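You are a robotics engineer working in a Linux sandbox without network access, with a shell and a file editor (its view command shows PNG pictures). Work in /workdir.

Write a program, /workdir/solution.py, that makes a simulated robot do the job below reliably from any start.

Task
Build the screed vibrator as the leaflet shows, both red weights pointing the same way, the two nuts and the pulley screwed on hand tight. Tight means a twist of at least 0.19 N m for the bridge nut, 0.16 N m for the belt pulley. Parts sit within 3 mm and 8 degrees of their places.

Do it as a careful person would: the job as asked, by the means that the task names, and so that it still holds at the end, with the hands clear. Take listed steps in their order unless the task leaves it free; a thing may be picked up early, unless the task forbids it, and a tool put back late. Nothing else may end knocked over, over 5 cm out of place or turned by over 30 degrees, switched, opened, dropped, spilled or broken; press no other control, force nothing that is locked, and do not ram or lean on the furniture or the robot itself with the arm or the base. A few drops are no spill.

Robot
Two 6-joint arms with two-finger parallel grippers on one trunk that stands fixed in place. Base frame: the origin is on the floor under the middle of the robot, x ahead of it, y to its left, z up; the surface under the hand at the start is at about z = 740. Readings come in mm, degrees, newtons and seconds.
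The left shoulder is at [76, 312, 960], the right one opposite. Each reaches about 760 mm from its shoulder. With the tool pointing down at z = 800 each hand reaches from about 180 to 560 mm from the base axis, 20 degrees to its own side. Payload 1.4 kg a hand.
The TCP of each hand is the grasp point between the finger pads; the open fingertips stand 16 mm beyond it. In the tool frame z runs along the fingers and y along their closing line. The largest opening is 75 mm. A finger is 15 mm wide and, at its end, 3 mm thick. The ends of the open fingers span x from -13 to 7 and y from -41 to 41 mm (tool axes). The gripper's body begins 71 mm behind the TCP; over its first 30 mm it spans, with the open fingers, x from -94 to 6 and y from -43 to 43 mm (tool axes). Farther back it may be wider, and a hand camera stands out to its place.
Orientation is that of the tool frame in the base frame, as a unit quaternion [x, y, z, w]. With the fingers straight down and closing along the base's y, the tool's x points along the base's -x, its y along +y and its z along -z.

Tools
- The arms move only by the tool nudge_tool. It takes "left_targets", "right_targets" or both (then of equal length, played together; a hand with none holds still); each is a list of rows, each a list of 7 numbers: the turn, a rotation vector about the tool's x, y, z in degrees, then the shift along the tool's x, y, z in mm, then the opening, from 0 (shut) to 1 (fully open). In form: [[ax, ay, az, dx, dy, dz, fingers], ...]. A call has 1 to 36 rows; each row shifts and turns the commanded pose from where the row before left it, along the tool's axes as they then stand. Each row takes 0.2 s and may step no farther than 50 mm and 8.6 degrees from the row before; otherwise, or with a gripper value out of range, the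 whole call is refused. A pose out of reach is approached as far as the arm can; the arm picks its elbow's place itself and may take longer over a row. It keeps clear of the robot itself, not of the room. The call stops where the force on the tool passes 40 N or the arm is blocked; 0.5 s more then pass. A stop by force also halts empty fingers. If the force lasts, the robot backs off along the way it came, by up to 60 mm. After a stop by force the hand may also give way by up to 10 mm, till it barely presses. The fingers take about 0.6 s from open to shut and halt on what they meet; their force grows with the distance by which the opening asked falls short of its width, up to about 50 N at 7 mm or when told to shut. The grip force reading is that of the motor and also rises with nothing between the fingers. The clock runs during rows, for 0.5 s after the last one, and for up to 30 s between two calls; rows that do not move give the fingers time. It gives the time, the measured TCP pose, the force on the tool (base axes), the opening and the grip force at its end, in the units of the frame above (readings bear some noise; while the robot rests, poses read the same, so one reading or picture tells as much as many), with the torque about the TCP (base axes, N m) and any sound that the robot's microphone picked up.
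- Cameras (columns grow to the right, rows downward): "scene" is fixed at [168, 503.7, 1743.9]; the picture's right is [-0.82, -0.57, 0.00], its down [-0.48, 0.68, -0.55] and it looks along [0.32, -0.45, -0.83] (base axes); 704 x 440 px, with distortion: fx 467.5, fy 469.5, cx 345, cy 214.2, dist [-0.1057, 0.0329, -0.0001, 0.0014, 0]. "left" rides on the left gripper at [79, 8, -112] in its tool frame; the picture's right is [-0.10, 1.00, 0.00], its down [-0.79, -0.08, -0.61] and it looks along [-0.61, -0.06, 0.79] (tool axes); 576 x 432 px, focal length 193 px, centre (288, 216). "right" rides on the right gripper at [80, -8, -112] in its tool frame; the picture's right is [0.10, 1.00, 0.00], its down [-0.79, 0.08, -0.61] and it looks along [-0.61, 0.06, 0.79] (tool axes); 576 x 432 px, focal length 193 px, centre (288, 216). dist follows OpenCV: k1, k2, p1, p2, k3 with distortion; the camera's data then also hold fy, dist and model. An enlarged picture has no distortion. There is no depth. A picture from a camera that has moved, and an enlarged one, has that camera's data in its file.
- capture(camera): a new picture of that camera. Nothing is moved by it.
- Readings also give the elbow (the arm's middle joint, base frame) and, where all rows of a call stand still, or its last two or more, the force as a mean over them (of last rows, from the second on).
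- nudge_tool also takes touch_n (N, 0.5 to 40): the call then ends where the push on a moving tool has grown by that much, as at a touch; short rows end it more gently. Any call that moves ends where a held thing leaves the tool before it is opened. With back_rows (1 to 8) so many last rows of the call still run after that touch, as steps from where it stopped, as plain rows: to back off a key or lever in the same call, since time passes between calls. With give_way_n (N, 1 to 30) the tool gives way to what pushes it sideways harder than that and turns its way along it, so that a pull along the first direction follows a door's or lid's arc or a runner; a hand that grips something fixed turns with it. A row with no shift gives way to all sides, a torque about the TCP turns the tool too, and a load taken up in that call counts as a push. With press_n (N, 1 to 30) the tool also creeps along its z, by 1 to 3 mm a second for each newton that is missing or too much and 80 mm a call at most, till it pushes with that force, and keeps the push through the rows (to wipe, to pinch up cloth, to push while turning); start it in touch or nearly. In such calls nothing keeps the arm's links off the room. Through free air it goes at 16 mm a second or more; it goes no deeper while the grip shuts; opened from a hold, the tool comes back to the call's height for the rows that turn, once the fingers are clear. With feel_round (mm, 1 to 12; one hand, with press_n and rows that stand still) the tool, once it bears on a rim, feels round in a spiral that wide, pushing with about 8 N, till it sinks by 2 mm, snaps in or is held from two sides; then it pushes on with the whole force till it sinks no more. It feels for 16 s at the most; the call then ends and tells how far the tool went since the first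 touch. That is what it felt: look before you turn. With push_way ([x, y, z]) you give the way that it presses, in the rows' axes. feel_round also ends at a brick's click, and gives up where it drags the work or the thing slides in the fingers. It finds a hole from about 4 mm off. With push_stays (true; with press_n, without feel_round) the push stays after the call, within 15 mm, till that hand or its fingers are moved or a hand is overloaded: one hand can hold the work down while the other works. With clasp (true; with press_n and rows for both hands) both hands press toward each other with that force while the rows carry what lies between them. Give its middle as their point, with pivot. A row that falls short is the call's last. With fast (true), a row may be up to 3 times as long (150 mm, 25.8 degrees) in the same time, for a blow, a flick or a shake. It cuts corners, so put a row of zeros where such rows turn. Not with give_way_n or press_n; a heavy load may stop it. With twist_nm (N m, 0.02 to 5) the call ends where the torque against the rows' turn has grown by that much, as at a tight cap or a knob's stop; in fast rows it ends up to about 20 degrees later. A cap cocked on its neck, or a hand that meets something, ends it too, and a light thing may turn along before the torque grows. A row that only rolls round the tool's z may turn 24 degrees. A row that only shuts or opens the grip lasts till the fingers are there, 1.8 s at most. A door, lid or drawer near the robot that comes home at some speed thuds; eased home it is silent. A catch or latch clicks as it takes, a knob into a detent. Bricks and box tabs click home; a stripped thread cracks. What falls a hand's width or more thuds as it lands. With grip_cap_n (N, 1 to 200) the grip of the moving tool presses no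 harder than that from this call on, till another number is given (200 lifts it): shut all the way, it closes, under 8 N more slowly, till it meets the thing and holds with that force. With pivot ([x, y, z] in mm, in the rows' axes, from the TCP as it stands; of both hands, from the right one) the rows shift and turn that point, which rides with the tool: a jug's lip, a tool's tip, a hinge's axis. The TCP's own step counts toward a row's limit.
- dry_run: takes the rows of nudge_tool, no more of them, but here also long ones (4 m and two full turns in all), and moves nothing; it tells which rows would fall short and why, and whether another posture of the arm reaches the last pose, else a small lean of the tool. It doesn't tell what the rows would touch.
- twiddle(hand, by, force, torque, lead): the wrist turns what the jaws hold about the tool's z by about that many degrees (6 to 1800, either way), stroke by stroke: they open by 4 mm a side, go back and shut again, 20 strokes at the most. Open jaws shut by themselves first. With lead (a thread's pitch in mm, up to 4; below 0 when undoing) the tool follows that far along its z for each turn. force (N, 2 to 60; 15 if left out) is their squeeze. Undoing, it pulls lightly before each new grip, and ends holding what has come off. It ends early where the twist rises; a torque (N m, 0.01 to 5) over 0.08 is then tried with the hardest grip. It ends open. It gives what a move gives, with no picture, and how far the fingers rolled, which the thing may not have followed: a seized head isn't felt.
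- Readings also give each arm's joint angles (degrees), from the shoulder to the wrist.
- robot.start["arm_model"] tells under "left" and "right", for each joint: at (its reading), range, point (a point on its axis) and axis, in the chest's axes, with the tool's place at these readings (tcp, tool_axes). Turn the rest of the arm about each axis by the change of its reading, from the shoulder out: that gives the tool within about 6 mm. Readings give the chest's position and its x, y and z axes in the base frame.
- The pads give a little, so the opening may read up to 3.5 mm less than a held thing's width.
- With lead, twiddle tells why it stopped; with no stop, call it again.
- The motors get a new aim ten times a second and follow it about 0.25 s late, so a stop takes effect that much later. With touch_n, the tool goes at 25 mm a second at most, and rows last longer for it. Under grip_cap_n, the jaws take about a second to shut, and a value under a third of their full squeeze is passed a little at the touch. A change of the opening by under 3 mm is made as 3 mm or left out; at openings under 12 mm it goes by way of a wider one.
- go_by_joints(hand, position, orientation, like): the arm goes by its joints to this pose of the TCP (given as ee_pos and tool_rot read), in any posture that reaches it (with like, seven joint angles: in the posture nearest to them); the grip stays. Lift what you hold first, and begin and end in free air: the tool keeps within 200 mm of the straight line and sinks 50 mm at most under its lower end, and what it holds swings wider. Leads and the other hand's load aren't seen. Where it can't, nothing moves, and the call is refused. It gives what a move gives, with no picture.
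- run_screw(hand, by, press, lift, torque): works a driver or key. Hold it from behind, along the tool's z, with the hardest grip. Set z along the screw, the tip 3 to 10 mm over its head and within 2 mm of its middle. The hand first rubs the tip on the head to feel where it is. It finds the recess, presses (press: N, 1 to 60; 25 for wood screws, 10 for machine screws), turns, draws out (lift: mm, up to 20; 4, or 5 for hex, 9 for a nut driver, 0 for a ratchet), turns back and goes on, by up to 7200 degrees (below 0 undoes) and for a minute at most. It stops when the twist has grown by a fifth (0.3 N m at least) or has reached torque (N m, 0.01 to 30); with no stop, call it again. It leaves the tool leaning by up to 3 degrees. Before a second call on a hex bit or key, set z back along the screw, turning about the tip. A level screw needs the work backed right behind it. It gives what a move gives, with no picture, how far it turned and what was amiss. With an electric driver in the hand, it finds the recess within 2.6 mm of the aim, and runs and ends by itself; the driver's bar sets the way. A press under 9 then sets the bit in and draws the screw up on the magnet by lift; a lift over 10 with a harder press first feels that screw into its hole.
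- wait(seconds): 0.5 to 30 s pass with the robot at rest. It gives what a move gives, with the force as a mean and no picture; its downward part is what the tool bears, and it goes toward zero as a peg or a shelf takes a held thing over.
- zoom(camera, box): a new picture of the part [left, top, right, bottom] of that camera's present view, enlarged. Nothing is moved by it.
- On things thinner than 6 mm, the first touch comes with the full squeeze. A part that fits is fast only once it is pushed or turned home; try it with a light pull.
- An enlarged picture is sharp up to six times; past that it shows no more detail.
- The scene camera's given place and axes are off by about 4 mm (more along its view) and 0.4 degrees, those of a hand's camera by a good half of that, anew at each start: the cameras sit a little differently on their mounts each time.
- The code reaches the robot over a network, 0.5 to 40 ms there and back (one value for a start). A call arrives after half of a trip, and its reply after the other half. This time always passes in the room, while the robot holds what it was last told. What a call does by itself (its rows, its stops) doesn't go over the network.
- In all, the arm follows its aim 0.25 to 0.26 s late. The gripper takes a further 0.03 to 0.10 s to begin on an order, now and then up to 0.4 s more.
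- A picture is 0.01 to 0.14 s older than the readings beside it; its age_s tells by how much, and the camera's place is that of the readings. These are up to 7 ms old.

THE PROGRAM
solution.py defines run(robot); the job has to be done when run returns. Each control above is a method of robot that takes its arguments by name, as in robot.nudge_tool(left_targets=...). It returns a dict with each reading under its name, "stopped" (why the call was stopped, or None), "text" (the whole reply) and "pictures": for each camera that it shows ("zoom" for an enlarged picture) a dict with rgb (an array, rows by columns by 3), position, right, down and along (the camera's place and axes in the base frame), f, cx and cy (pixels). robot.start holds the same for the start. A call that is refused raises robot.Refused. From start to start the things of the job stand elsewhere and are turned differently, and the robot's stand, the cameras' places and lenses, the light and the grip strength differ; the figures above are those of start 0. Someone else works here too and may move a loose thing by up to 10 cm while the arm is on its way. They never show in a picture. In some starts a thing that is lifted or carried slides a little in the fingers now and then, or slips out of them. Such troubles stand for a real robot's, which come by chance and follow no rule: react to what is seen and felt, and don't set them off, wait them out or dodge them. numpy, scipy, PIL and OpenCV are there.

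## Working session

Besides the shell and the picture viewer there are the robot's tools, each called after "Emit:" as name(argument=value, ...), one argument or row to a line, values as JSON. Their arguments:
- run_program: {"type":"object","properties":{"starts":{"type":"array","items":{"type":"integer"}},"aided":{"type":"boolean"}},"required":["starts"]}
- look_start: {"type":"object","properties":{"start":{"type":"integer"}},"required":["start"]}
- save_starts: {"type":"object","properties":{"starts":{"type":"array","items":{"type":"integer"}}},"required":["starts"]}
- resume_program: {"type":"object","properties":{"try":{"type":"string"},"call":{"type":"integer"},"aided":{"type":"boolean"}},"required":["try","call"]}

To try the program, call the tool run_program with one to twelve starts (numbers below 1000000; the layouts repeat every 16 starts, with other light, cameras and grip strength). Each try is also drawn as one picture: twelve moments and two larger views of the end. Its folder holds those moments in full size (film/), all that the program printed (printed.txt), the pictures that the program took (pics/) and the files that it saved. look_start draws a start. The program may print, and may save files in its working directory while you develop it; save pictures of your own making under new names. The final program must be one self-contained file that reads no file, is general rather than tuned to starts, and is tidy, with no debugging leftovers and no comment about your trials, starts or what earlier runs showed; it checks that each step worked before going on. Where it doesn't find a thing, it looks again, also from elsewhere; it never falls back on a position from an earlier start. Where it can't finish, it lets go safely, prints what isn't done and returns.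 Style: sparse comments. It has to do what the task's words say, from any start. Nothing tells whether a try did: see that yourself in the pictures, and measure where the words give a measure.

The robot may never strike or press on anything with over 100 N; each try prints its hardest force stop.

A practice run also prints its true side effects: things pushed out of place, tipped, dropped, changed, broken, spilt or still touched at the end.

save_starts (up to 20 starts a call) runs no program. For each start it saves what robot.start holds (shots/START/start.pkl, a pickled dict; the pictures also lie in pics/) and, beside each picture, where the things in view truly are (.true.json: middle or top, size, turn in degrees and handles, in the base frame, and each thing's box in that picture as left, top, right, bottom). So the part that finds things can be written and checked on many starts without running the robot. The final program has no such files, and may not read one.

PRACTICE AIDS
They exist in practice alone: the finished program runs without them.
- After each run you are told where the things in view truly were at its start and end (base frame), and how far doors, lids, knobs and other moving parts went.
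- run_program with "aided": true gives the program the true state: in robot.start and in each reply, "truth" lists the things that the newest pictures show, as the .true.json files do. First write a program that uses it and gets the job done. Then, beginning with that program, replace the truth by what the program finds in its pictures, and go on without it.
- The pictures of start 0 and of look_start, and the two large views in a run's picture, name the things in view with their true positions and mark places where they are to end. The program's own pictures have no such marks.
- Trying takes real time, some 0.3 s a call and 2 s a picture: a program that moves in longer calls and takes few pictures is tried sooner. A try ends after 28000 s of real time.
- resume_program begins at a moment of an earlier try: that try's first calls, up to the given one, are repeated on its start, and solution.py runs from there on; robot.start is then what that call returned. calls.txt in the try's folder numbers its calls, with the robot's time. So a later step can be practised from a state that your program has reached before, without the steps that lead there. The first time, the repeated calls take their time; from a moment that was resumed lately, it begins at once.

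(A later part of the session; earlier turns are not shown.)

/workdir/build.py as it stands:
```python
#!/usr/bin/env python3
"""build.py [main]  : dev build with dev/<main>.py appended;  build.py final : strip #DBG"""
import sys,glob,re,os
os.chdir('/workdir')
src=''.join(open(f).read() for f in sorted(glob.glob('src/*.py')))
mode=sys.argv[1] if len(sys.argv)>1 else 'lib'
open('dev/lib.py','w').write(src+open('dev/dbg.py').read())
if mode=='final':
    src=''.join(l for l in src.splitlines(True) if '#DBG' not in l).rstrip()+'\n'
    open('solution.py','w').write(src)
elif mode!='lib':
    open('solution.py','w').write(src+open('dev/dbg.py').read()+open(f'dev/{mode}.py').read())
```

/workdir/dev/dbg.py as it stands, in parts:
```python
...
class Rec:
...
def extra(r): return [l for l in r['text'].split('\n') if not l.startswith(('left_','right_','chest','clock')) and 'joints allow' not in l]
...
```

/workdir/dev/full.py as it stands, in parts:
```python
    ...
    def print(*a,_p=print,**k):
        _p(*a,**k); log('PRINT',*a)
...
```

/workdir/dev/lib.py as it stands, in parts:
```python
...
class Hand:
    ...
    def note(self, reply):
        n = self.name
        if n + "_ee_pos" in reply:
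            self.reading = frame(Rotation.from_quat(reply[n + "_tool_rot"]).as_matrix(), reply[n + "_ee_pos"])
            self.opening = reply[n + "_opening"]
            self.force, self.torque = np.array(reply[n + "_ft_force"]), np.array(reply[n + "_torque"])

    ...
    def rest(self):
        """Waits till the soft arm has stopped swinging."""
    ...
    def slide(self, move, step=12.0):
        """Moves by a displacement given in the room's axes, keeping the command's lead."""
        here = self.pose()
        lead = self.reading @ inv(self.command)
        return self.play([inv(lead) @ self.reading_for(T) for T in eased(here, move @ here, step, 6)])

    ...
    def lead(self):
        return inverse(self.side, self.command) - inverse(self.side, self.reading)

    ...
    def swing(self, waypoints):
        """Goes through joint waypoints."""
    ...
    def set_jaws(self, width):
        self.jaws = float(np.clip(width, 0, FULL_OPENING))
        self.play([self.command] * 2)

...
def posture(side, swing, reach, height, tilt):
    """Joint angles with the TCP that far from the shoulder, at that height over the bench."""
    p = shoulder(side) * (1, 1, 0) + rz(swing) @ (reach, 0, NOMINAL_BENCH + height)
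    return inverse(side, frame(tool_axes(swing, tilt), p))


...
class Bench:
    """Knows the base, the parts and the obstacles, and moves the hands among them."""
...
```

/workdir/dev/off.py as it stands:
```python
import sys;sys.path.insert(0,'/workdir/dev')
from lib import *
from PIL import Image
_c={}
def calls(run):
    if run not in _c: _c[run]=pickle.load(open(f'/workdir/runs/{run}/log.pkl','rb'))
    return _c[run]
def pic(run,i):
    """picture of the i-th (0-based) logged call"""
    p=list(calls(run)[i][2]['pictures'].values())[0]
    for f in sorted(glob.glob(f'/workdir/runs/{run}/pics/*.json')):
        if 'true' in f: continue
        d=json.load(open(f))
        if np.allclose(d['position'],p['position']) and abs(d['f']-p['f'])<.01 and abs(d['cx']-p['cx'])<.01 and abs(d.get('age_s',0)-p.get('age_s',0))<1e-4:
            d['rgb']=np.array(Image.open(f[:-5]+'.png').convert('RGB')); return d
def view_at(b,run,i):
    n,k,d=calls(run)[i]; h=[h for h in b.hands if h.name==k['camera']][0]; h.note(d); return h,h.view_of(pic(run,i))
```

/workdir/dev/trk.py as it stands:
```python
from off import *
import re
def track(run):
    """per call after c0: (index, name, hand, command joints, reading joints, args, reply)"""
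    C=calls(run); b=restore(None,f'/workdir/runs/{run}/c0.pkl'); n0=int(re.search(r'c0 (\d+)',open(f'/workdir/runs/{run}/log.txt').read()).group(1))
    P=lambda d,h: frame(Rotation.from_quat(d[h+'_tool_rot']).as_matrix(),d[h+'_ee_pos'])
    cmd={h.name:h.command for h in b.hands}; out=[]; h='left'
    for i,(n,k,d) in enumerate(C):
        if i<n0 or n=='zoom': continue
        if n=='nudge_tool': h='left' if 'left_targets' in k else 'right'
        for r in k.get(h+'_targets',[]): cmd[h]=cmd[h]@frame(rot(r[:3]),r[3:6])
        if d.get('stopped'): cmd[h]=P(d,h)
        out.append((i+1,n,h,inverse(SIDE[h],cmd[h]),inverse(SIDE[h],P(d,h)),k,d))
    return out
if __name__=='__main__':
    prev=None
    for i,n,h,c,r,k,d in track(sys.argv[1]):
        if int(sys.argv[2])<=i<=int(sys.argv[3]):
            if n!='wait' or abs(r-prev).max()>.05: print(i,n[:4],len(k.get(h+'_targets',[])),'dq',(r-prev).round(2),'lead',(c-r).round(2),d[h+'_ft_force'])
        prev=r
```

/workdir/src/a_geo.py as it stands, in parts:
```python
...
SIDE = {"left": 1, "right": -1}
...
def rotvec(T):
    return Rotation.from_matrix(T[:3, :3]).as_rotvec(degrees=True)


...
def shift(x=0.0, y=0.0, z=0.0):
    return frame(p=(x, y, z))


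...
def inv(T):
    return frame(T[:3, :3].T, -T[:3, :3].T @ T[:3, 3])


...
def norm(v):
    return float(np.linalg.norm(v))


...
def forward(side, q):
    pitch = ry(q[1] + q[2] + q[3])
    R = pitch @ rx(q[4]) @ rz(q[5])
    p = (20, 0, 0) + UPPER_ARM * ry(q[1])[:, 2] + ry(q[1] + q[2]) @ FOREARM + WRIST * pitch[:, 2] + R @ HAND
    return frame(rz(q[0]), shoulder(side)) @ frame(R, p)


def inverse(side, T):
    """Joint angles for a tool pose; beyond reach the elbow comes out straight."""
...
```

```bash
cd /workdir/dev; python3 trk.py 048_start28 1068 1090;  python3 trk.py 048_start28 1195 1228; python3 - <<'E'
from off import *
C=calls('048_start28')
for i in (1079,1080,1081): print(i+1,extra(C[i][2]), C[i][1], C[i][2]['left_ee_pos'],C[i][2]['left_joint angles'])
C=calls('048_start32')
for i in (714,717,718,719,720): print(i+1,extra(C[i][2]), C[i][1] if i>714 else '', C[i][2]['right_ee_pos'],C[i][2]['right_joint angles'])
E
```

```text
1068 nudg 5 dq [ 0.06  0.13  1.11 -1.78  0.01  0.04] lead [-0.07  0.09  0.12 -0.31 -0.27 -0.11] [2.5, -1.9, 2.0]
1069 nudg 4 dq [-0.08 -0.05  0.25 -0.26 -0.31 -0.14] lead [ 0.03  0.29  0.92 -1.25  0.04  0.04] [1.2, -1.4, 3.3]
1070 nudg 6 dq [-0.05  0.12 -0.12  0.31  0.07 -0.11] lead [0.05 0.98 0.78 0.69 0.56 0.13] [-3.5, 3.7, 2.2]
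1073 nudg 31 dq [-0.15  1.17 -1.78  2.12 -0.55 -3.28] lead [-0.02  3.45  1.64  3.19  1.65  0.03] [-1.8, 1.9, 7.2]
1076 nudg 31 dq [ 0.12 -1.22  3.18 -2.77  1.08  3.74] lead [0.13 5.17 3.03 4.67 3.42 0.75] [-3.2, 2.4, 13.6]
1079 nudg 6 dq [-0.13 -0.39  0.21 -0.38 -0.5  -0.17] lead [0.12 2.56 1.1  2.33 1.78 0.2 ] [-1.6, 2.2, 5.2]
1080 nudg 17 dq [ 10.11  11.6  -23.63  20.87  53.81 123.17] lead [-0.17  3.36 -3.06  4.59 -0.18  0.51] [-13.2, 4.9, -0.8]
1081 nudg 2 dq [ 0.01  0.1   0.12  0.08 -0.16 -0.15] lead [-0.18  3.27 -3.18  4.51 -0.02  0.66] [-2.7, 1.4, -1.3]
1082 nudg 17 dq [ -10.29  -17.69   31.39  -25.73  -56.18 -122.58] lead [  0.06   6.07 -11.79  10.52   0.71   0.38] [-2.6, 2.3, -0.6]
1086 nudg 10 dq [  0.2    6.87 -11.23   9.54   2.55  -1.97] lead [  0.12   7.33 -13.3   10.45   0.71   0.66] [0.0, -0.5, 1.4]
1089 nudg 10 dq [ 0.1   1.17 -1.1  -0.49  0.2   0.63] lead [  0.17   7.43 -13.68  10.69   0.63   0.47] [0.1, -0.1, 0.7]
1195 nudg 11 dq [ 0.47 -2.26  2.48 -0.3  -0.63  0.21] lead [ 0.07  0.18 -0.27  0.67  0.56 -0.44] [8.3, -6.5, 0.5]
1196 wait 0 dq [ 0.04  0.47 -0.57  0.35 -0.    0.01] lead [ 0.03 -0.29  0.3   0.32  0.56 -0.45] [3.0, -1.9, 1.2]
1197 wait 0 dq [-0.01 -0.08  0.15 -0.07 -0.   -0.01] lead [ 0.04 -0.21  0.15  0.39  0.56 -0.44] [3.1, -1.8, 0.3]
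1199 nudg 10 dq [-0.69 -0.64  2.46 -2.81 -0.08 -0.83] lead [ 0.23 -1.03  0.66 -0.55  0.62 -0.38] [2.6, -2.4, 2.2]
1200 wait 0 dq [ 0.01 -0.01  0.02 -0.12  0.07  0.04] lead [ 0.21 -1.02  0.64 -0.43  0.55 -0.42] [3.6, -3.0, -0.1]
1202 nudg 11 dq [ 0.17 -3.88  6.03 -3.94 -0.04  0.04] lead [ 0.28  0.17 -1.11  0.63  0.63 -0.36] [2.3, -1.0, 0.0]
1205 nudg 10 dq [ 0.18 -1.37  3.88 -2.36  0.03  0.29] lead [ 0.19  0.05 -1.34  0.79  0.6  -0.54] [3.2, -1.9, 0.7]
1209 nudg 2 dq [-0.04 -0.53  1.07 -0.76  0.03 -0.1 ] lead [ 0.24  0.58 -2.41  1.54  0.57 -0.44] [-3.0, 3.4, -0.5]
1210 nudg 20 dq [  9.95   0.55  -1.76  -0.02  55.2  145.41] lead [ 0.14  2.06 -2.32  3.05  0.49  0.57] [-14.5, 6.4, -0.6]
1211 nudg 2 dq [-0.03  1.96 -2.29  2.74 -0.04  0.59] lead [ 0.17  0.1  -0.04  0.31  0.53 -0.02] [-6.7, 3.7, -1.7]
1212 nudg 17 dq [  -8.97  -12.92   22.59  -20.64  -49.82 -122.81] lead [ 0.06  0.5  -0.83  0.82  0.35 -0.74] [-3.6, 2.8, -0.6]
1213 nudg 10 dq [ 0.16 -1.57  3.66 -4.2   0.95  4.48] lead [ 0.17  0.   -0.5   0.42  0.55 -0.69] [0.1, -1.1, 0.6]
1217 nudg 4 dq [ 0.13 -0.1   1.15 -1.34  0.11  0.03] lead [ 0.05  0.23 -0.91  0.9   0.44 -0.73] [7.7, -7.6, 1.5]
1218 wait 0 dq [-0.07  0.02  0.08 -0.07 -0.03 -0.07] lead [ 0.12  0.21 -0.99  0.96  0.47 -0.65] [1.4, -0.5, 0.4]
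1220 nudg 2 dq [-0.03  0.26 -0.65  0.89 -0.17  0.04] lead [ 0.16 -0.03 -0.38  0.09  0.65 -0.68] [-2.3, 2.3, 0.0]
1221 nudg 17 dq [  8.8   11.49 -22.19  21.32  49.37 117.48] lead [ 0.11  1.9  -2.62  2.9   0.24  0.7 ] [-12.3, 5.6, -0.2]
1222 nudg 2 dq [-0.06  1.56 -2.38  2.4  -0.18  0.64] lead [ 0.17  0.34 -0.24  0.5   0.43  0.05] [-5.1, 2.8, -1.1]
1223 nudg 17 dq [  -8.92  -11.94   20.56  -18.88  -50.66 -122.75] lead [ 0.02  0.86 -1.42  1.04  0.36 -0.54] [-3.9, 3.5, -0.7]
1224 nudg 10 dq [-0.35  2.53 -3.63  3.65 -1.4  -6.72] lead [ 0.1   0.67 -1.22  0.93  0.18 -0.88] [0.5, -0.3, 0.4]
1228 nudg 4 dq [-0.03  0.17  0.06 -0.21 -0.17 -0.01] lead [ 0.14  0.54 -0.61  0.43  0.35 -0.87] [-0.8, 2.2, 0.4]
1080 [] {'left_targets': [[2.94, -1.73, 2.61, -9.5, -3.6, -7.4, 0.0], [2.93, -1.72, 2.61, -9.8, -3.6, -7.0, 0.0], [3.97, 0.17, 6.87, 0.1, 1.2, -0.2, 0.0], [3.98, 0.17, 6.86, 0.2, 1.1, -0.1, 0.0], [3.99, 0.17, 6.86, 0.2, 0.9, -0.1, 0.0], [4.0, 0.16, 6.86, 0.2, 1.0, 0.1, 0.0], [4.0, 0.15, 6.87, 0.1, 0.9, 0.1, 0.0], [4.01, 0.15, 6.88, 0.0, 0.8, 0.2, 0.0], [4.01, 0.14, 6.9, 0.0, 0.9, 0.3, 0.0], [4.0, 0.13, 6.92, -0.0, 1.0, 0.3, 0.0], [4.01, 0.14, 6.94, -0.0, 1.0, 0.4, 0.0], [4.0, 0.14, 6.97, -0.1, 1.1, 0.5, 0.0], [4.01, 0.15, 7.0, 0.0, 1.2, 0.5, 0.0], [4.02, 0.16, 7.02, 0.1, 1.3, 0.6, 0.0], [4.02, 0.15, 7.05, 0.1, 1.3, 0.6, 0.0], [4.04, 0.15, 7.07, 0.1, 1.5, 0.6, 0.0], [-0.0, 0.0, -0.0, 0.0, -0.0, 0.0, 0.0]], 'twist_nm': 0.35} [525.9, 12.3, 891.6] [27.2, 59.4, 0.0, 36.9, 68.9, 61.4, -72.6]
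1081 ["left hand out of reach, approached as far as the arm can: row 1 (row 1: the arm can't take that pose from this posture; short by 0.0 mm and 5.0 degrees)"] {'left_targets': [[0.0, 0.0, 0.0, 0.0, 0.0, 0.0, 0.6133333333333333], [0.0, 0.0, 0.0, 0.0, 0.0, 0.0, 0.6133333333333333]]} [525.3, 13.2, 889.9] [27.2, 59.4, 0.0, 37.3, 68.9, 61.5, -72.5]
1082 [] {'left_targets': [[-4.01, -0.62, -2.77, -4.6, 5.5, -7.6, 0.6133333333333333], [-4.02, -0.63, -2.76, -5.0, 5.8, -7.1, 0.6133333333333333], [-4.14, 0.23, -6.86, 0.1, -0.7, -1.9, 0.6133333333333333], [-4.13, 0.21, -6.86, 0.1, -0.8, -1.8, 0.6133333333333333], [-4.12, 0.21, -6.85, 0.1, -0.7, -1.7, 0.6133333333333333], [-4.09, 0.22, -6.84, 0.2, -0.8, -1.6, 0.6133333333333333], [-4.08, 0.22, -6.84, 0.3, -0.9, -1.6, 0.6133333333333333], [-4.08, 0.23, -6.84, 0.3, -0.8, -1.5, 0.6133333333333333], [-4.06, 0.25, -6.82, 0.3, -0.9, -1.4, 0.6133333333333333], [-4.06, 0.25, -6.81, 0.4, -0.9, -1.3, 0.6133333333333333], [-4.05, 0.26, -6.8, 0.5, -0.9, -1.2, 0.6133333333333333], [-4.06, 0.27, -6.78, 0.6, -0.9, -1.1, 0.6133333333333333], [-4.05, 0.27, -6.77, 0.6, -0.9, -0.9, 0.6133333333333333], [-4.06, 0.28, -6.76, 0.7, -1.0, -0.9, 0.6133333333333333], [-4.06, 0.27, -6.73, 0.7, -0.9, -0.8, 0.6133333333333333], [-4.06, 0.28, -6.72, 0.8, -1.0, -0.6, 0.6133333333333333], [-0.0, -0.0, -0.0, -0.0, 0.0, -0.0, 0.6133333333333333]]} [507.0, 17.0, 903.7] [37.5, 41.8, 0.0, 68.5, 43.3, 117.6, 50.1]
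715 ['stops so far: 1, the hardest at 40 N', 'stopped in row 12 (right hand): the force on the tool passed its limit at 40 N (the readings are from after the stop); the commanded pose is now the measured one']  [517.1, 55.5, 852.9] [34.6, 60.3, 0.0, 45.4, 46.6, 71.3, -28.7]
718 ['stops so far: 1, the hardest at 40 N'] {'right_targets': [[-0.77, 2.38, 0.78, 14.5, 3.1, 8.2, 0.0], [-0.78, 2.38, 0.75, 14.2, 3.1, 8.3, 0.0], [-0.79, 2.38, 0.74, 14.1, 3.1, 8.4, 0.0], [-0.78, 2.39, 0.71, 13.8, 3.0, 8.4, 0.0], [-0.0, 0.0, 0.0, -0.0, -0.0, 0.0, 0.0], [-0.0, 0.0, 0.0, -0.0, -0.0, 0.0, 0.0]]} [516.3, 54.5, 849.2] [34.6, 60.8, 0.0, 45.1, 46.9, 71.6, -28.8]
719 ['stops so far: 1, the hardest at 40 N'] {'right_targets': [[0.77, -2.13, -0.65, -12.2, -2.6, -7.9, 0.0], [0.76, -2.12, -0.67, -12.3, -2.6, -7.9, 0.0], [0.76, -2.12, -0.68, -12.5, -2.6, -7.9, 0.0], [0.76, -2.11, -0.69, -12.7, -2.7, -7.8, 0.0], [-0.0, -0.0, 0.0, -0.0, 0.0, 0.0, 0.0], [-0.0, -0.0, 0.0, -0.0, 0.0, 0.0, 0.0]]} [517.0, 54.8, 852.0] [34.6, 60.4, 0.0, 45.4, 46.6, 71.5, -28.7]
720 ["right hand out of reach, approached as far as the arm can: row 1 (row 1: the arm can't take that pose from this posture; short by 0.0 mm and 3.0 degrees)", 'stops so far: 1, the hardest at 40 N'] {'right_targets': [[0.0, 0.0, 0.0, 0.0, 0.0, 0.0, 0.984], [0.0, 0.0, 0.0, 0.0, 0.0, 0.0, 0.984]]} [517.2, 54.9, 854.0] [34.6, 60.4, 0.0, 45.1, 46.9, 71.5, -28.7]
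721 ['stops so far: 1, the hardest at 40 N'] {'right_targets': [[0.0, 0.0, -0.0, -3.9, 0.2, -6.2, 0.984], [0.0, 0.0, -0.0, -3.8, 0.2, -6.2, 0.984], [0.0, 0.0, -0.0, -3.9, 0.2, -6.3, 0.984], [0.0, 0.0, -0.0, -3.9, 0.3, -6.2, 0.984], [0.0, 0.0, -0.0, -3.8, 0.2, -6.2, 0.984], [0.0, 0.0, -0.0, -2.3, 0.1, -3.8, 0.984], [0.0, 0.0, -0.0, -1.1, 0.1, -1.7, 0.984], [0.0, 0.0, -0.0, -0.5, 0.0, -0.7, 0.984]]} [509.0, 48.8, 876.6] [34.5, 56.6, 0.0, 47.0, 49.1, 71.2, -28.8]
```

```bash
cd /workdir/dev; cat > t23.py <<'E'
from trk import *
for run in sys.argv[1:]:
    try: T=track(run)
    except Exception as e: print(run,e); continue
    bad=[]; 
    for i,n,h,c,r,k,d in T:
        if n=='nudge_tool' and len(k[h+'_targets'])>=9 and abs(np.array(d[h+'_ft_force'])).max()<2.0:
            D=inv(forward(SIDE[h],r))@forward(SIDE[h],c)
            if norm(D[:3,3])>19 or norm(rotvec(D))>3.2 or abs(c-r).max()>3: bad.append((i,h[0],round(norm(D[:3,3])),round(norm(rotvec(D)),1)))
    print(run,len(bad),bad[:4],bad[-1:], [i for i,n,h,c,r,k,d in T if 'out of reach' in d['text']][:3])
E
python3 t23.py $(cd ../runs; ls -d 047* 048*); python3 trk.py 048_start32 905 916
```

```text
047_start16 0 [] [] []
047_start17 0 [] [] []
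047_start18 0 [] [] []
047_start20 0 [] [] []
047_start21 0 [] [] []
047_start22 1 [(1521, 'r', 5, 1.9)] [(1521, 'r', 5, 1.9)] []
047_start23 0 [] [] []
047_start24 0 [] [] []
047_start25 0 [] [] []
047_start27 2 [(1170, 'l', 7, 0.7), (1415, 'l', 18, 3.4)] [(1415, 'l', 18, 3.4)] []
047_start29 0 [] [] []
047_start31 0 [] [] []
048_start17 7 [(311, 'r', 18, 3.3), (564, 'r', 19, 2.9), (745, 'r', 32, 5.8), (773, 'r', 23, 3.7)] [(931, 'r', 22, 4.6)] []
048_start19 2 [(293, 'r', 18, 3.3), (964, 'l', 4, 0.5)] [(964, 'l', 4, 0.5)] []
048_start20 0 [] [] []
048_start21 0 [] [] []
048_start26 47 [(1313, 'r', 149, 1.0), (1347, 'r', 351, 92.2), (1351, 'r', 317, 91.8), (1354, 'r', 304, 92.0)] [(2221, 'r', 77, 14.8)] [1295, 1297, 1299]
048_start28 17 [(433, 'l', 14, 3.3), (1086, 'l', 5, 4.8), (1089, 'l', 5, 4.7), (1097, 'l', 3, 4.5)] [(1306, 'l', 20, 1.6)] [1081]
048_start30 0 [] [] []
048_start31 0 [] [] []
048_start32 17 [(235, 'l', 14, 3.3), (726, 'r', 11, 1.4), (791, 'r', 16, 0.6), (925, 'r', 15, 3.6)] [(1132, 'r', 9, 4.0)] [720, 912]
048_start34 2 [(642, 'l', 17, 3.6), (697, 'l', 17, 3.3)] [(697, 'l', 17, 3.3)] []
048_start38 2 [(787, 'r', 17, 3.6), (829, 'r', 15, 2.3)] [(829, 'r', 15, 2.3)] []
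048_start41 3 [(810, 'r', 21, 4.1), (860, 'r', 25, 4.3), (870, 'r', 21, 3.8)] [(870, 'r', 21, 3.8)] []
905 nudg 11 dq [  0.75   4.73 -10.59   7.9    1.9   -1.34] lead [  0.23   8.1  -19.14  11.37   0.44   0.  ] [-7.1, -3.7, -0.9]
906 wait 0 dq [-0.02 -0.11  0.13 -0.09  0.09  0.06] lead [  0.25   8.21 -19.27  11.46   0.36  -0.06] [-0.7, 0.3, -1.3]
910 nudg 2 dq [-0.05  0.1  -0.44  0.33 -0.17 -0.2 ] lead [  0.3    8.11 -18.83  11.12   0.53   0.14] [-3.9, -2.1, 1.1]
911 nudg 17 dq [  9.58 -11.2   22.2  -20.7   52.27 123.33] lead [-0.09  4.16 -7.73  7.88 -0.4   1.75] [-2.1, -1.2, 4.3]
912 nudg 2 dq [ 0.16 -0.18  0.08 -0.04  0.24  0.11] lead [-0.26  4.33 -7.81  7.93 -0.64  1.64] [0.4, -0.8, 0.3]
913 nudg 17 dq [ -10.77    4.24   -8.05   11.25  -55.35 -123.94] lead [  0.14   8.38 -18.25  12.81   0.21   1.9 ] [-10.4, -2.8, -1.2]
914 nudg 11 dq [ 1.23  3.67 -7.27  4.46  2.9  -1.98] lead [  0.09  11.79 -26.34  16.66   0.13   1.77] [4.7, 2.1, 1.2]
```

```bash
cd /workdir; cat > dev/m7.py <<'E'
def run(robot):
    robot=Rec(robot); b=Bench(robot); h=b.hands[1]
    def show(t): print(t,'lead',h.lead().round(2),'q',inverse(h.side,h.reading).round(1),h.force)
    def sync(T=None):
        T=h.reading if T is None else T
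        last=CALLS[-1][2]
        try:
            r=robot.go_by_joints(hand=h.name,position=[float(v) for v in T[:3,3]],orientation=[float(v) for v in Rotation.from_matrix(T[:3,:3]).as_quat()],like=last[h.name+'_joint angles'])
        except robot.Refused as e:
            print('refused',e); return
        print('  ',extra(r),r['clock']-last['clock']); h.note(r); h.command=T; h.resting=False
    A,B=posture(-1,10,440,230,30),posture(-1,-70,260,320,15)
    for q in (A,B,A): h.swing([q]); h.rest(); show('swing')
    sync(); show('synced')
    for q in (B,A): h.swing([q]); h.rest(); show('swing')
    h.robot.nudge_tool(right_targets=[[0,0,0,-35,0,30,1]]*0+[[0,4,0,10,0,0,1]]); h.resting=False; h.rest(); show('desync')
    for q in (B,A): h.swing([q]); h.rest(); show('swing')
    sync(); show('synced')
    for q in (B,A): h.swing([q]); h.rest(); show('swing')
    C=posture(-1,-40,300,22,20); h.set_jaws(30)
    h.swing([posture(-1,-40,300,200,20),C]); h.rest(); show('low')
    sync(); show('synced'); print(h.opening)
    h.slide(shift(z=100)); show('up')
    for q in (B,A): h.swing([q]); h.rest(); show('swing')
    sync(shift(z=12)@h.reading); show('synced up')
    for q in (B,A): h.swing([q]); h.rest(); show('swing')
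E
python3 build.py m7
```

```text
(no output)
```

Emit:
run_program(
  starts=[0],
)

```text
start 0: the program ran to its end; ended at 85 s after 39 calls; force stops 0; side effects: none; picture: runs/049_start0/film.png
truly, at the start (base frame, mm): sealed bearing middle [527.0, 433.0, 746.0], turned -153.0 degrees; vibrator shaft middle [502.0, 280.0, 791.0], turned -90.0 degrees; eccentric weight middle [395.0, 4.0, 749.0], turned -145.0 degrees; brass spacer middle [337.0, 166.0, 746.0], turned -17.0 degrees; eccentric weight middle [433.0, -167.0, 749.0], turned 69.0 degrees; sealed bearing middle [712.0, 381.0, 746.0], turned 69.0 degrees; bearing bridge middle [572.0, -321.0, 747.0], turned 118.0 degrees; bridge nut middle [421.0, 115.0, 746.0], turned 77.0 degrees; bridge nut middle [514.0, 329.0, 746.0], turned 152.0 degrees; belt pulley middle [401.0, -424.0, 750.0], turned -50.0 degrees
truly, at the end (base frame, mm): sealed bearing middle [527.0, 433.0, 746.0], turned -153.0 degrees; vibrator shaft middle [502.0, 280.0, 791.0], turned -90.0 degrees; eccentric weight middle [395.0, 4.0, 749.0], turned -145.0 degrees; brass spacer middle [337.0, 166.0, 746.0], turned -17.0 degrees; eccentric weight middle [433.0, -167.0, 749.0], turned 69.0 degrees; sealed bearing middle [712.0, 381.0, 746.0], turned 69.0 degrees; bearing bridge middle [572.0, -321.0, 747.0], turned 118.0 degrees; bridge nut middle [421.0, 115.0, 746.0], turned 77.0 degrees; bridge nut middle [514.0, 329.0, 746.0], turned 152.0 degrees; belt pulley middle [401.0, -424.0, 750.0], turned -50.0 degrees; leaflet middle [847.0, 6.0, 873.0], turned -92.0 degrees
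swing lead [-0.02  0.37 -0.01 -0.2   0.07 -0.3 ] q [10.  18.6 86.9 44.3 -0.1  0.3] [-1.5 -0.5  0.1]
swing lead [-0.79 -0.15  0.02  0.12 -0.34 -0.53] q [-69.2  -4.   89.3  79.7   0.3   0.5] [ 1.4 -1.2  1.4]
swing lead [ 0.11  0.41 -0.36 -0.26  0.06 -0.17] q [ 9.9 18.6 87.3 44.3 -0.1  0.2] [-2.3 -1.4 -1.2]
   [] 0.6999999999999993
synced lead [ 0.02  0.05 -0.05 -0.01  0.01  0.02] q [ 9.9 18.5 87.4 44.4 -0.1  0.1] [0.1 0.3 0.2]
swing lead [-0.16 -0.11 -0.08  0.26 -0.11  0.07] q [-69.8  -4.   89.4  79.5   0.1  -0.1] [ 0.4 -0.3 -0.4]
[11 12s] swinging 0.7 0.16
[12 13s] swinging 0.0 0.16
swing lead [-0.24  0.48 -0.1  -0.48 -0.13 -0.47] q [10.2 18.5 87.  44.6  0.1  0.5] [-0.4 -0.8 -0.9]
[15 14s] swinging 8.94 3.91
desync lead [-0.14 -1.57  2.53 -4.97 -0.04 -0.24] q [10.1 20.6 84.4 49.1  0.   0.2] [-1.6  0.2 -0.3]
swing lead [-2.33 -2.92  7.89 -5.93 -3.98 -0.88] q [-67.7  -1.2  81.4  85.7   4.    0.9] [ 0.6 -1.7  0.5]
swing lead [ 0.09 -1.6   2.81 -5.36 -0.29 -0.08] q [ 9.9 20.6 84.1 49.5  0.3  0.1] [-1.5 -1.  -0.3]
   [] 0.7000000000000028
synced lead [ 0.04  0.01  0.03 -0.04  0.02  0.04] q [ 9.9 20.6 84.1 49.5  0.3  0. ] [-0.6  0.5 -0.3]
swing lead [-0.26 -0.06  0.02 -0.05 -0.1   0.04] q [-69.7  -4.   89.3  79.8   0.1  -0. ] [-0.4 -1.  -0.9]
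swing lead [-0.01  0.49 -0.89  0.56 -0.09 -0.48] q [10.  18.5 87.8 43.5  0.1  0.5] [-2.7 -0.5 -0.3]
low lead [0.25 0.14 0.3  0.05 0.1  0.41] q [-40.2  20.2 137.4   2.   -0.1  -0.4] [ 0.  -0.6  1.7]
   [] 0.7999999999999972
synced lead [ 0.01  0.05 -0.02  0.01 -0.1   0.03] q [-40.2  20.1 137.4   2.    0.   -0.4] [-0.8 -0.2 -0.3]
29.6
up lead [-0.13 -0.62 -0.23  0.36 -0.11 -0.18] q [-40.2   4.5 128.3  27.2  -0.   -0.3] [ 1.1  1.1 -1.8]
swing lead [ 0.42 -0.27 -0.08 -0.21  0.13  0.52] q [-70.4  -3.8  89.4  80.   -0.1  -0.5] [ 0.5  0.1 -1. ]
swing lead [-0.35  0.48 -0.29 -0.52 -0.1  -0.35] q [10.3 18.5 87.2 44.6  0.1  0.4] [-2.3 -0.5 -0.3]
   [] 0.7999999999999972
synced up lead [ 0.01  0.09 -0.36  0.27  0.12 -0.02] q [10.3 18.4 84.9 47.1 -0.   0.4] [-2.  -0.9 -1. ]
swing lead [-0.17  0.03 -0.15  0.21 -0.1   0.22] q [-69.8  -4.1  89.4  79.6   0.1  -0.2] [ 1.4 -1.4  0.2]
swing lead [ 0.22  0.13 -0.31  0.22  0.1  -0.06] q [ 9.8 18.8 87.3 43.9 -0.1  0.1] [-0.2  1.5  0.4]
```

```bash
cd /workdir; grep -v "orient\|  try\|^\[[0-9]* [0-9]*s\] aim\|swinging" runs/048_start20/log.txt | cut -c1-170 | sed -n '/DONE 4/,/DONE 5/p' | grep -v "blob\|clutter" | head -70
```

```text
[484 670s] DONE 4 spacer
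[484 670s] plan weight [210.11  17.59] left drag 7.31 gap 0 tilt 10.0 to [268.05   2.56] 0.0
[488 674s] sight weight 13 0.97 0.94 [-2.79  2.2   1.66]
[495 679s] sight weight 6 0.96 0.81 [-0.02 -0.05  0.18]
[504 690s] sight weight 40 0.35 1.0 [-46.23   2.68  -0.1 ]
[504 690s] plan weight [259.27  15.38] left move 57.86 gap 7.0 tilt 8.0 to [352.02  37.98] 0.0
[507 693s] sight weight 13 0.04 1.0 [-4.28 11.93 -0.31]
[508 696s] sight weight 40 0.28 0.94 [-49.64   3.9    0.92]
[508 696s] PRINT upper weight: the weight is not where it was
[515 703s] plan weight [211.16  17.6 ] right drag 7.1 gap 0 tilt 10.0 to [269.24   2.64] 0.0
[519 712s] sight weight 13 0.92 0.96 [-1.71  1.52  2.08]
[527 716s] sight weight 6 0.9 0.89 [-0.64  0.5   0.06]
[539 728s] sight weight 40 0.4 1.0 [-50.24  -6.85  -1.01]
[539 728s] plan weight [263.35  23.49] left move 52.87 gap 7.0 tilt 8.0 to [327.02 -12.02] 0.0
[544 737s] sight weight 13 0.1 1.0 [-7.11 11.71 -5.27]
[545 740s] sight weight 40 0.25 0.92 [-52.29  -3.67   0.93]
[545 740s] PRINT upper weight: the weight is not where it was
[552 749s] plan weight [212.33  17.88] right drag 7.01 gap 0 tilt 10.0 to [270.39   2.91] 0.0
[556 757s] sight weight 13 0.91 0.95 [-1.96  1.19  1.95]
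[566 763s] sight weight 6 0.89 0.88 [0.26 0.18 0.06]
[580 775s] sight weight 40 0.4 1.0 [-50.91  -7.56  -0.98]
[580 775s] plan weight [264.35  24.89] right move 51.52 gap 7.0 tilt 42.0 to [306.5   10.28] 0.0
[583 780s] sight weight 13 0.08 1.0 [-0.64 10.13 -6.28]
[584 783s] sight weight 40 0.41 1.0 [-52.21  -3.61   0.08]
[584 783s] PRINT upper weight: the weight is not where it was
[591 792s] plan weight [213.38  20.91] right drag 7.11 gap 0 tilt 10.0 to [271.52   5.98] 0.0
[594 795s] sight weight 13 0.93 0.96 [-3.13 -1.47  2.33]
[601 799s] sight weight 6 0.91 0.88 [ 0.79 -0.09 -0.36]
[614 812s] sight weight 40 0.38 1.0 [-46.72  -6.26  -1.08]
[614 813s] plan weight [262.89  26.21] right move 51.42 gap 7.0 tilt 16.0 to [327.02  12.98] 0.0
[617 817s] sight weight 13 0.1 1.0 [-3.42 12.1  -4.87]
[618 820s] sight weight 40 0.27 0.82 [-47.81  -6.63   0.39]
[618 820s] PRINT upper weight: the weight is not where it was
[625 829s] plan weight [215.65  20.64] right drag 8.89 gap 0 tilt 10.0 to [273.79   5.72] 0.0
[628 833s] sight weight 13 0.9 0.95 [-2.65 -1.59  2.22]
[638 838s] sight weight 6 0.9 0.86 [ 0.35  0.13 -0.15]
[649 854s] sight weight 40 0.4 1.0 [-46.76  -4.55  -1.37]
[649 854s] plan weight [264.6   24.38] left move 47.92 gap 7.0 tilt 8.0 to [327.02 -12.02] 0.0
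[653 862s] sight weight 13 0.11 1.0 [-4.11 11.88 -5.  ]
[654 865s] sight weight 40 0.25 0.91 [-47.67  -4.12   4.44]
[654 865s] PRINT upper weight: the weight is not where it was
[661 872s] plan weight [217.36  17.38] right drag 8.99 gap 0 tilt 10.0 to [275.38   2.39] 0.0
[665 880s] sight weight 13 0.85 0.93 [-1.71  1.19  2.  ]
[671 883s] sight weight 6 0.84 0.86 [-0.75  0.58  0.11]
[680 895s] sight weight 40 0.4 1.0 [-47.41  -3.26  -1.13]
[680 895s] plan weight [266.68  20.06] left move 52.53 gap 7.0 tilt 16.0 to [352.02  37.98] 0.0
[684 903s] sight weight 13 0.09 1.0 [-2.79 12.54 -5.38]
[685 905s] sight weight 40 0.27 0.88 [-49.33  -0.52   1.82]
[685 905s] PRINT upper weight: the weight is not where it was
[692 913s] plan weight [219.65  17.78] right drag 9.01 gap 0 tilt 10.0 to [277.71   2.81] 0.0
[696 920s] sight weight 13 0.85 0.94 [-2.48  0.61  1.91]
[705 925s] sight weight 6 0.9 0.85 [-0.41  0.61  0.12]
[716 935s] sight weight 40 0.4 1.0 [-50.47  -7.37  -0.92]
[716 935s] plan weight [271.03  24.32] left move 56.83 gap 7.0 tilt 8.0 to [352.02  37.98] 0.0
[720 943s] sight weight 13 0.11 1.0 [-8.23 10.36 -5.26]
[721 946s] sight weight 40 0.29 0.98 [-52.33  -6.82   0.24]
[721 946s] PRINT upper weight: the weight is not where it was
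[729 953s] plan weight [219.95  17.6 ] right drag 9.03 gap 0 tilt 10.0 to [277.92   2.58] 0.0
[733 960s] sight weight 13 0.85 0.94 [-2.08  0.86  2.14]
[741 965s] sight weight 6 0.84 0.85 [-0.57  0.44 -0.14]
[753 977s] sight weight 40 0.34 1.0 [-48.15  -5.85   0.41]
[753 977s] plan weight [270.9   22.35] left move 51.19 gap 7.0 tilt 8.0 to [354.72  41.5 ] 0.0
[757 985s] sight weight 13 0.1 1.0 [-5.47 11.45 -5.19]
[758 987s] sight weight 40 0.29 0.98 [-50.05  -4.78   0.58]
[758 987s] PRINT upper weight: the weight is not where it was
[765 994s] plan weight [222.03  17.08] right drag 9.13 gap 0 tilt 10.0 to [269.94   2.04] 0.0
[769 1002s] sight weight 13 0.84 0.94 [-1.9   0.83  2.09]
[779 1007s] sight weight 6 0.87 0.86 [-0.12  0.62 -0.08]
[791 1017s] sight weight 40 0.88 1.0 [-40.22  -7.76   0.09]
[791 1018s] plan weight [222.61  16.56] right drag 9.22 gap 0 tilt 15.0 to [270.59   1.55] 0.0
```

```bash
cd /workdir; grep -v "orient\|  try\|^\[[0-9]* [0-9]*s\] aim\|swinging" runs/048_start41/log.txt | cut -c1-170 | sed -n '/DONE 6/,$p' | grep -v "blob\|clutter" | head -50; echo;  grep -v "orient\|  try\|^\[[0-9]* [0-9]*s\] aim\|swinging" runs/048_start26/log.txt | cut -c1-170 | sed -n '/DONE 2/,/DONE 3/p' | grep -v "blob\|clutter" | head -40
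```

```text
[573 823s] DONE 6 upper bearing
[573 824s] plan bridge [ 669.06 -366.38] right drag 15.2 gap 0 tilt 38.0 to [ 649.06 -331.74] 0.0
[576 831s] sight bridge 13 0.89 1.0 [-0.63 -0.14  0.07]
[592 840s] sight bridge 6 0.85 1.0 [-0.29 -0.35 -0.03]
[600 851s] sight bridge 40 0.83 0.98 [  9.74 -14.19   0.63]
[600 851s] plan bridge [ 660.29 -366.15] right drag 15.2 gap 0 tilt 38.0 to [ 640.29 -331.5 ] 0.0
[603 853s] sight bridge 13 0.94 1.0 [-1.03 -0.51 -0.09]
[618 862s] sight bridge 6 0.85 1.0 [0.2  0.86 0.42]
[633 876s] sight bridge 40 0.87 1.0 [ 8.18 -8.23  0.47]
[633 877s] plan bridge [ 656.65 -367.13] right drag 15.19 gap 0 tilt 38.0 to [ 646.3  -328.49] 0.0
[636 878s] sight bridge 13 0.93 1.0 [-1.13  0.46 -0.21]
[651 887s] sight bridge 6 0.85 1.0 [0.17 1.87 0.4 ]
[666 899s] sight bridge 40 0.89 1.0 [ 9.47 -7.07  0.29]
[666 900s] plan bridge [ 654.58 -366.32] right drag 15.96 gap 0 tilt 30.0 to [ 644.22 -327.68] 0.0
[669 902s] sight bridge 13 0.99 1.0 [-1.03  1.09 -0.16]
[684 910s] sight bridge 6 0.94 0.99 [0.28 2.67 0.32]
[702 925s] sight bridge 40 0.92 1.0 [ 1.45 -8.82  0.39]
[702 925s] plan bridge [ 652.28 -366.23] right drag 16.01 gap 0 tilt 30.0 to [ 641.93 -327.6 ] 0.0
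[705 927s] sight bridge 13 1.0 1.0 [-0.72  3.47  0.05]
[717 934s] sight bridge 6 0.94 0.97 [0.51 1.72 0.2 ]
[731 948s] sight bridge 40 0.92 1.0 [ 2.7  -7.41  0.25]
[731 948s] plan bridge [ 650.49 -366.63] right drag 16.01 gap 0 tilt 30.0 to [ 640.14 -327.99] 0.0
[734 950s] sight bridge 13 0.98 1.0 [-0.41  5.62 -0.47]
[747 958s] sight bridge 6 0.93 0.99 [0.09 0.81 0.67]
[765 972s] sight bridge 40 0.91 1.0 [ 1.97 -6.07  0.29]
[765 972s] PRINT bridge: the bridge could not be brought within reach
[768 975s] plan bridge [ 648.44 -365.58] right move 41.3 gap 7.0 tilt 48.0 to [ 440. -350.] 0.0
[772 979s] sight bridge 13 0.99 1.0 [ 0.03  5.84 -0.01]
[773 980s] sight pulley 13 0.0 0.0 [ 0. -0. -0.]
[786 987s] sight bridge 6 0.95 1.0 [-0.1   2.47  0.29]
[805 998s] grip error [0.4  0.13 1.98] [-0.09 -0.05 -0.1 ]
[809 1004s] held bridge 0.89 0.94 [-0.85  0.28 -0.08] [-0.46  0.38 -0.26] 53.4
[812 1010s] held bridge 0.76 0.94 [ 0.1  -0.06  0.02] [-0.1  -0.05  0.04] 53.4
[821 1023s] put down bridge [ 449.  -355.1  739.6] 15.01
[822 1024s] plan bridge [ 449.  -355.1] right fit 25.57 gap 7.0 tilt 22.0 to [ 524.17 -110.53] 0.0
[825 1027s] sight bridge 13 0.96 1.0 [ 0.95  0.39 -0.46]
[834 1032s] sight bridge 6 0.9 0.98 [0.11 2.   0.15]
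[850 1040s] grip error [ 0.35 -0.69  0.59] [-0.04 -0.06  0.27]
[854 1045s] held bridge 0.86 0.87 [-0.27  0.15  0.06] [-0.45  0.04 -0.24] 53.4
[859 1053s] held bridge 0.92 0.87 [ 0.02 -0.1   0.  ] [ 0.   -0.04 -0.08] 53.4
[873 1070s] held bridge 0.91 0.87 [ 0.04  0.09 -0.04] [ 0.08 -0.06  0.07] 53.4
[881 1089s] sink bridge 0 4 [ 0.64 -0.48  9.65] [ 0.18 -0.25  9.98] [-0.28 -0.41 -0.01]
[884 1108s] sink bridge 0.6 9.5 [ 0.18 -0.25  9.98] [ 0.71 -0.4   9.8 ] [-0.31 -1.16  0.15]
[887 1128s] sink bridge -1.2 15.0 [ 0.71 -0.4   9.8 ] [0.24 0.08 9.57] [-0.28 -1.68 -0.19]
[890 1147s] sink bridge 1.2 20.5 [0.24 0.08 9.57] [0.96 0.09 8.82] [ 0.18 -2.41  0.29]
[893 1169s] sink bridge -1.2 26.0 [0.96 0.09 8.82] [ 0.55 -0.12  7.76] [-0.22 -3.04  0.38]
[901 1183s] shaft 0.1 0.07 [ 0.   -0.    0.01] [1.62 4.99 0.  ] top [ 8.27 -2.69] yaw 24.9
[902 1183s] gauge bridge 0.39 0.86 [ 0.48 -0.53  7.05] [ 0.24 -0.   -0.13]
[907 1186s] gauge bridge 0.39 0.84 [ 0.52 -0.97  6.33] [ 0.06  0.26 -0.27]
[911 1189s] PRINT bridge: the bridge is not seen at its place

[269 384s] DONE 2 shaft
[269 384s] plan weight [ 278.23 -644.62] right fit 25.97 gap 7.0 tilt 8.0 to [ 413.57 -328.86] 0.0
[272 388s] sight weight 13 0.93 1.0 [0.39 0.18 3.23]
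[275 390s] sight weight 6 0.94 1.0 [-0.1  -0.12  0.11]
[284 395s] grip error [0.33 0.07 0.54] [-0.11 -0.02 -0.05]
[289 400s] held weight 0.94 0.86 [-0.15 -0.23  0.33] [ 0.    0.46 -0.01] 47.9
[289 400s] PRINT lower weight: there is no clear way for the arm
[294 407s] held weight 0.88 0.86 [ 0.01 -0.04 -0.08] [-0.08 -0.06  0.03] 47.9
[303 418s] put down weight [ 231.01 -609.44  740.2 ] 30.1
[304 419s] plan weight [ 239.53 -624.15] right fit 26.09 gap 7.0 tilt 8.0 to [ 413.57 -328.86] 0.0
[307 420s] sight weight 13 0.97 1.0 [-0.48  0.89  2.83]
[310 422s] sight weight 6 0.96 1.0 [ 0.53 -0.04  0.14]
[322 429s] grip error [-0.56  1.34 -0.56] [ 0.04 -0.07  0.04]
[326 433s] held weight 0.88 0.86 [-0.16 -0.28 -0.14] [0.09 0.51 0.06] 47.6
[326 433s] PRINT lower weight: there is no clear way for the arm
[332 440s] held weight 0.84 0.86 [ 0.   -0.05 -0.11] [-0.12 -0.08  0.08] 47.6
[346 459s] put down weight [ 225.7  -617.54  740.2 ] 59.96
[347 461s] plan weight [ 240.41 -626.05] right fit 25.57 gap 7.0 tilt 8.0 to [ 413.57 -328.86] 0.0
[350 462s] sight weight 13 0.92 1.0 [-0.75 -0.47  2.9 ]
[355 466s] sight weight 6 0.94 1.0 [-0.45  0.16  0.07]
[371 476s] grip error [ 0.98 -1.23  2.06] [-0.24 -0.03  0.12]
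[375 480s] held weight 0.91 0.88 [-0.43 -0.36 -0.66] [0.38 0.54 0.27] 47.9
[375 480s] PRINT lower weight: there is no clear way for the arm
[380 488s] held weight 0.94 0.88 [-0.   -0.01 -0.05] [-0.08  0.01 -0.01] 47.9
[387 497s] put down weight [ 239.69 -607.96  740.2 ] -0.21
[388 498s] plan weight [ 239.63 -624.96] right fit 25.52 gap 7.0 tilt 8.0 to [ 413.57 -328.86] 0.0
[391 500s] sight weight 13 0.89 1.0 [-0.02  0.25  2.7 ]
[395 502s] sight weight 6 0.91 1.0 [0.32 0.25 0.18]
[400 505s] grip error [-0.04  0.65 -0.47] [ 0.14  0.04 -0.03]
[404 510s] held weight 0.87 0.86 [-0.22 -0.08  0.7 ] [-0.07  0.42  0.2 ] 47.9
[404 510s] PRINT lower weight: there is no clear way for the arm
[410 520s] held weight 0.83 0.86 [ 0.07 -0.08 -0.11] [-0.1  -0.1   0.01] 47.9
[421 532s] put down weight [ 224.52 -626.11  740.2 ] 90.11
[422 534s] plan weight [ 241.52 -626.08] right fit 24.99 gap 7.0 tilt 8.0 to [ 413.57 -328.86] 0.0
[426 536s] sight weight 13 0.92 1.0 [-0.83 -0.54  2.54]
[429 538s] sight weight 6 0.92 1.0 [0.16 0.24 0.07]
[442 546s] grip error [-0.52  0.    0.68] [-0.01 -0.14 -0.04]
[446 551s] held weight 0.88 0.86 [-0.1  -0.12  0.3 ] [ 0.49  0.32 -0.01] 47.6
[450 560s] held weight 0.93 0.86 [0.02 0.04 0.03] [ 0.   -0.14  0.11] 47.9
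[451 560s] shaft 0.77 0.56 [ 0.01 -0.13 -0.02] [-0.08 -0.    0.95] top [0.01 0.01] yaw 37.38
```

```bash
cd /workdir; for f in runs/04[5-8]*/log.txt; do awk -v f=$f '/ drag /{p=$0; n=1} n&&/sight .* 40 /{print substr(f,6,12), substr(p,index(p,"plan")+5,80), "|", substr($0,index($0,"sight")+6); n=0}' $f; done | grep -v "048_start20\|048_start41" | cut -c1-170; grep -n " drag " -A0 runs/048_start20/log.txt | tail -8 | cut -c1-150; cat dev/t11.py
```

```text
047_start18/ bridge [655.56 112.68] left drag 14.58 gap 0 tilt 38.0 to [563.64  20.76] 0.0 | bridge 40 0.98 1.0 [19.27 19.8   1.62]
047_start21/ bridge [530.34 394.95] left drag 12.42 gap 0 tilt 15.0 to [530.34 454.95] 0.0 | bridge 40 1.0 1.0 [  9.86 -29.42   0.26]
047_start22/ weight [ 383.61 -130.98] right drag 16.14 gap 0 tilt 15.0 to [352.34 -94.32] 0.0 | weight 40 0.96 0.99 [-26.31  24.32  -0.7 ]
047_start25/ bridge [ 657.41 -346.67] right drag 15.49 gap 0 tilt 30.0 to [ 647.06 -308.04] 0 | bridge 40 1.0 0.85 [ 10.44 -31.27   0.3 ]
047_start25/ bridge [ 655.08 -346.65] right drag 16.0 gap 0 tilt 30.0 to [ 644.72 -308.02] 0. | bridge 40 1.0 0.88 [ 10.17 -24.05   0.5 ]
048_start17/ spacer [697.61 -51.23] right drag 3.33 gap 0 tilt 38.0 to [ 682.08 -109.18] 0.0 | spacer 40 0.88 0.95 [-3.36 -2.57 -0.35]
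048_start17/ spacer [ 679.14 -100.83] right drag 5.61 gap 0 tilt 30.0 to [ 679.14 -180.83] 0. | spacer 40 0.89 0.82 [-7.26 -2.56  0.26]
048_start21/ bridge [530.25 394.97] left drag 12.41 gap 0 tilt 15.0 to [530.25 454.97] 0.0 | bridge 40 1.0 0.57 [ 10.82 -25.96   1.38]
048_start38/ weight [ 384.06 -131.23] right drag 15.26 gap 0 tilt 15.0 to [352.82 -94.57] 0.0 | weight 40 0.97 0.96 [ 21.53 -11.65   0.04]
048_start38/ weight [ 385.28 -127.51] right drag 14.77 gap 0 tilt 15.0 to [353.75 -90.8 ] 0.0 | weight 40 0.98 0.96 [ 20.25 -10.06   0.25]
--
257:[863 1076s] plan weight [226.48  15.53] right drag 11.53 gap 0 tilt 15.0 to [274.59   0.58] 0.0
--
262:[883 1093s] plan weight [227.93  15.51] right drag 11.59 gap 0 tilt 15.0 to [276.04   0.57] 0.0
--
267:[909 1114s] plan weight [228.87  15.66] right drag 9.89 gap 0 tilt 10.0 to [277.02   0.74] 0.0
--
273:[934 1130s] plan weight [231.8   14.66] right drag 10.01 gap 0 tilt 10.0 to [279.93  -0.27] 0.0
from t10 import *
import sys
from multiprocessing import Pool
def sim(s):
    b=restore(None,RUN[s]); A=Assembly(b); out=f'{s:2} '; t0=time.time()
    if s==15: b.parts.append(Part(SPACER,shift(39,542,b.level)))
    for st in A.stages:
        out+=' | '
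        try:
            for _ in range(6):
                t=time.time(); part,plan=A.handler.choose(st.kind.name,lambda p:A.finishes(st,p))
                out+=f'{plan.hand.name[0]}{plan.action[0]}{"" if part.kind.name==st.kind.name else part.kind.name}{plan.score:.0f}'+(f'/{plan.stroke}' if plan.stroke else '')+(f'({time.time()-t:.0f}s)' if time.time()-t>6 else '')+' '
                part.pose=plan.goal
                if part.kind is LYING_SHAFT and lean_of(plan.goal)>45: part.kind,part.pose=SHAFT,upright(part.pose@LAID_DOWN)
                if plan.action=='fit': part.state='fitted'; st.part=part; break
            else: out+='LOOP'; break
            if st.kind is BEARING:
                top=apply(part.pose,(0,0,12+(16 if st.rides else 5))); p=Planner(b,part).pressing(top,max(25,b.height_to_clear(shift(*top))),28,PRESS_JAWS); out+=f'p{p.score:.0f}' if p else 'pNONE'
        except Trouble as e: out+=str(e); break
    return out+f' {time.time()-t0:.0f}s'
if __name__=='__main__':
    with Pool(2) as p:
        for o in p.imap(sim,[int(a) for a in sys.argv[1:]] or range(16)): print(o,flush=True)
```

```bash
cd /workdir/dev; python3 trk.py 048_start20 496 504; python3 trk.py 048_start41 593 600; ls ../runs/048_start20/k | grep -n "04[89]\|050"
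```

```text
496 nudg 4 dq [-0.02  0.48  0.46 -1.1   0.02  0.09] lead [ 0.02  0.47  0.05 -0.15  0.38  0.13] [-0.4, 0.1, 0.9]
497 nudg 4 dq [-0.02  0.71  0.04 -0.6  -0.02 -0.02] lead [ 0.04  0.4   0.22 -0.41  0.4   0.15] [-1.2, 1.9, 4.7]
498 nudg 4 dq [ 0.03 -0.06  0.1  -0.2   0.02  0.04] lead [ 0.    1.08  0.27 -0.97  0.38  0.12] [-0.2, 0.0, 4.8]
499 nudg 6 dq [ 0.06  0.01 -0.   -0.1  -0.07 -0.06] lead [-0.06  0.76  0.32 -1.45 -0.17  0.05] [0.1, -1.5, 2.8]
500 nudg 12 dq [ 5.59  5.8  -9.31  3.02 -0.74  5.38] lead [ 0.16  0.45 -0.62  0.4  -0.3   0.29] [-2.5, 1.3, 0.3]
501 nudg 6 dq [-0.08 -0.06  0.21 -0.2   0.11 -0.08] lead [ 0.08  0.07 -0.22  0.21 -0.11  0.08] [0.4, 0.3, 0.4]
502 nudg 8 dq [ 0.   -4.32 -2.41  7.46 -0.12  0.04] lead [ 0.07 -0.57 -0.28  0.18  0.01  0.03] [0.3, 0.7, -1.7]
593 nudg 5 dq [-0.    0.96  0.52 -1.96 -0.04  0.02] lead [ 0.31  0.14 -1.73  0.13 -0.91  0.8 ] [-4.7, 0.7, 1.5]
594 nudg 5 dq [ 0.02  0.15  0.21 -1.34 -0.1  -0.05] lead [ 0.3   1.06 -1.75  0.2  -0.8   0.87] [-1.0, -0.5, 2.7]
595 nudg 6 dq [-0.15 -0.42  1.43 -1.42  0.34 -0.51] lead [ 0.15  1.96 -0.53  3.88 -0.29  0.51] [3.3, 0.5, 6.1]
596 nudg 10 dq [ 2.72 -6.13 14.35 -8.02  3.66  1.28] lead [ 0.69  0.99 -0.14  3.81 -1.53  1.36] [-0.2, -1.2, 2.6]
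597 nudg 6 dq [-0.31 -0.31  0.95 -1.43  0.22 -0.65] lead [ 0.31  0.31 -0.96  1.42 -0.22  0.65] [0.4, -0.2, 1.9]
598 nudg 8 dq [ 0.03 -2.86 -2.    8.27  0.18 -0.07] lead [ 0.22 -1.41 -0.98 -0.24 -0.44  0.68] [-0.7, 0.2, -2.0]
14:0049_base.jpg
110:0482_orient.jpg
111:0483_shaft.jpg
112:0484_gauge.jpg
113:0488_sight.jpg
114:0495_sight.jpg
115:0504_sight.jpg
116:0507_sight.jpg
117:0508_sight.jpg
```

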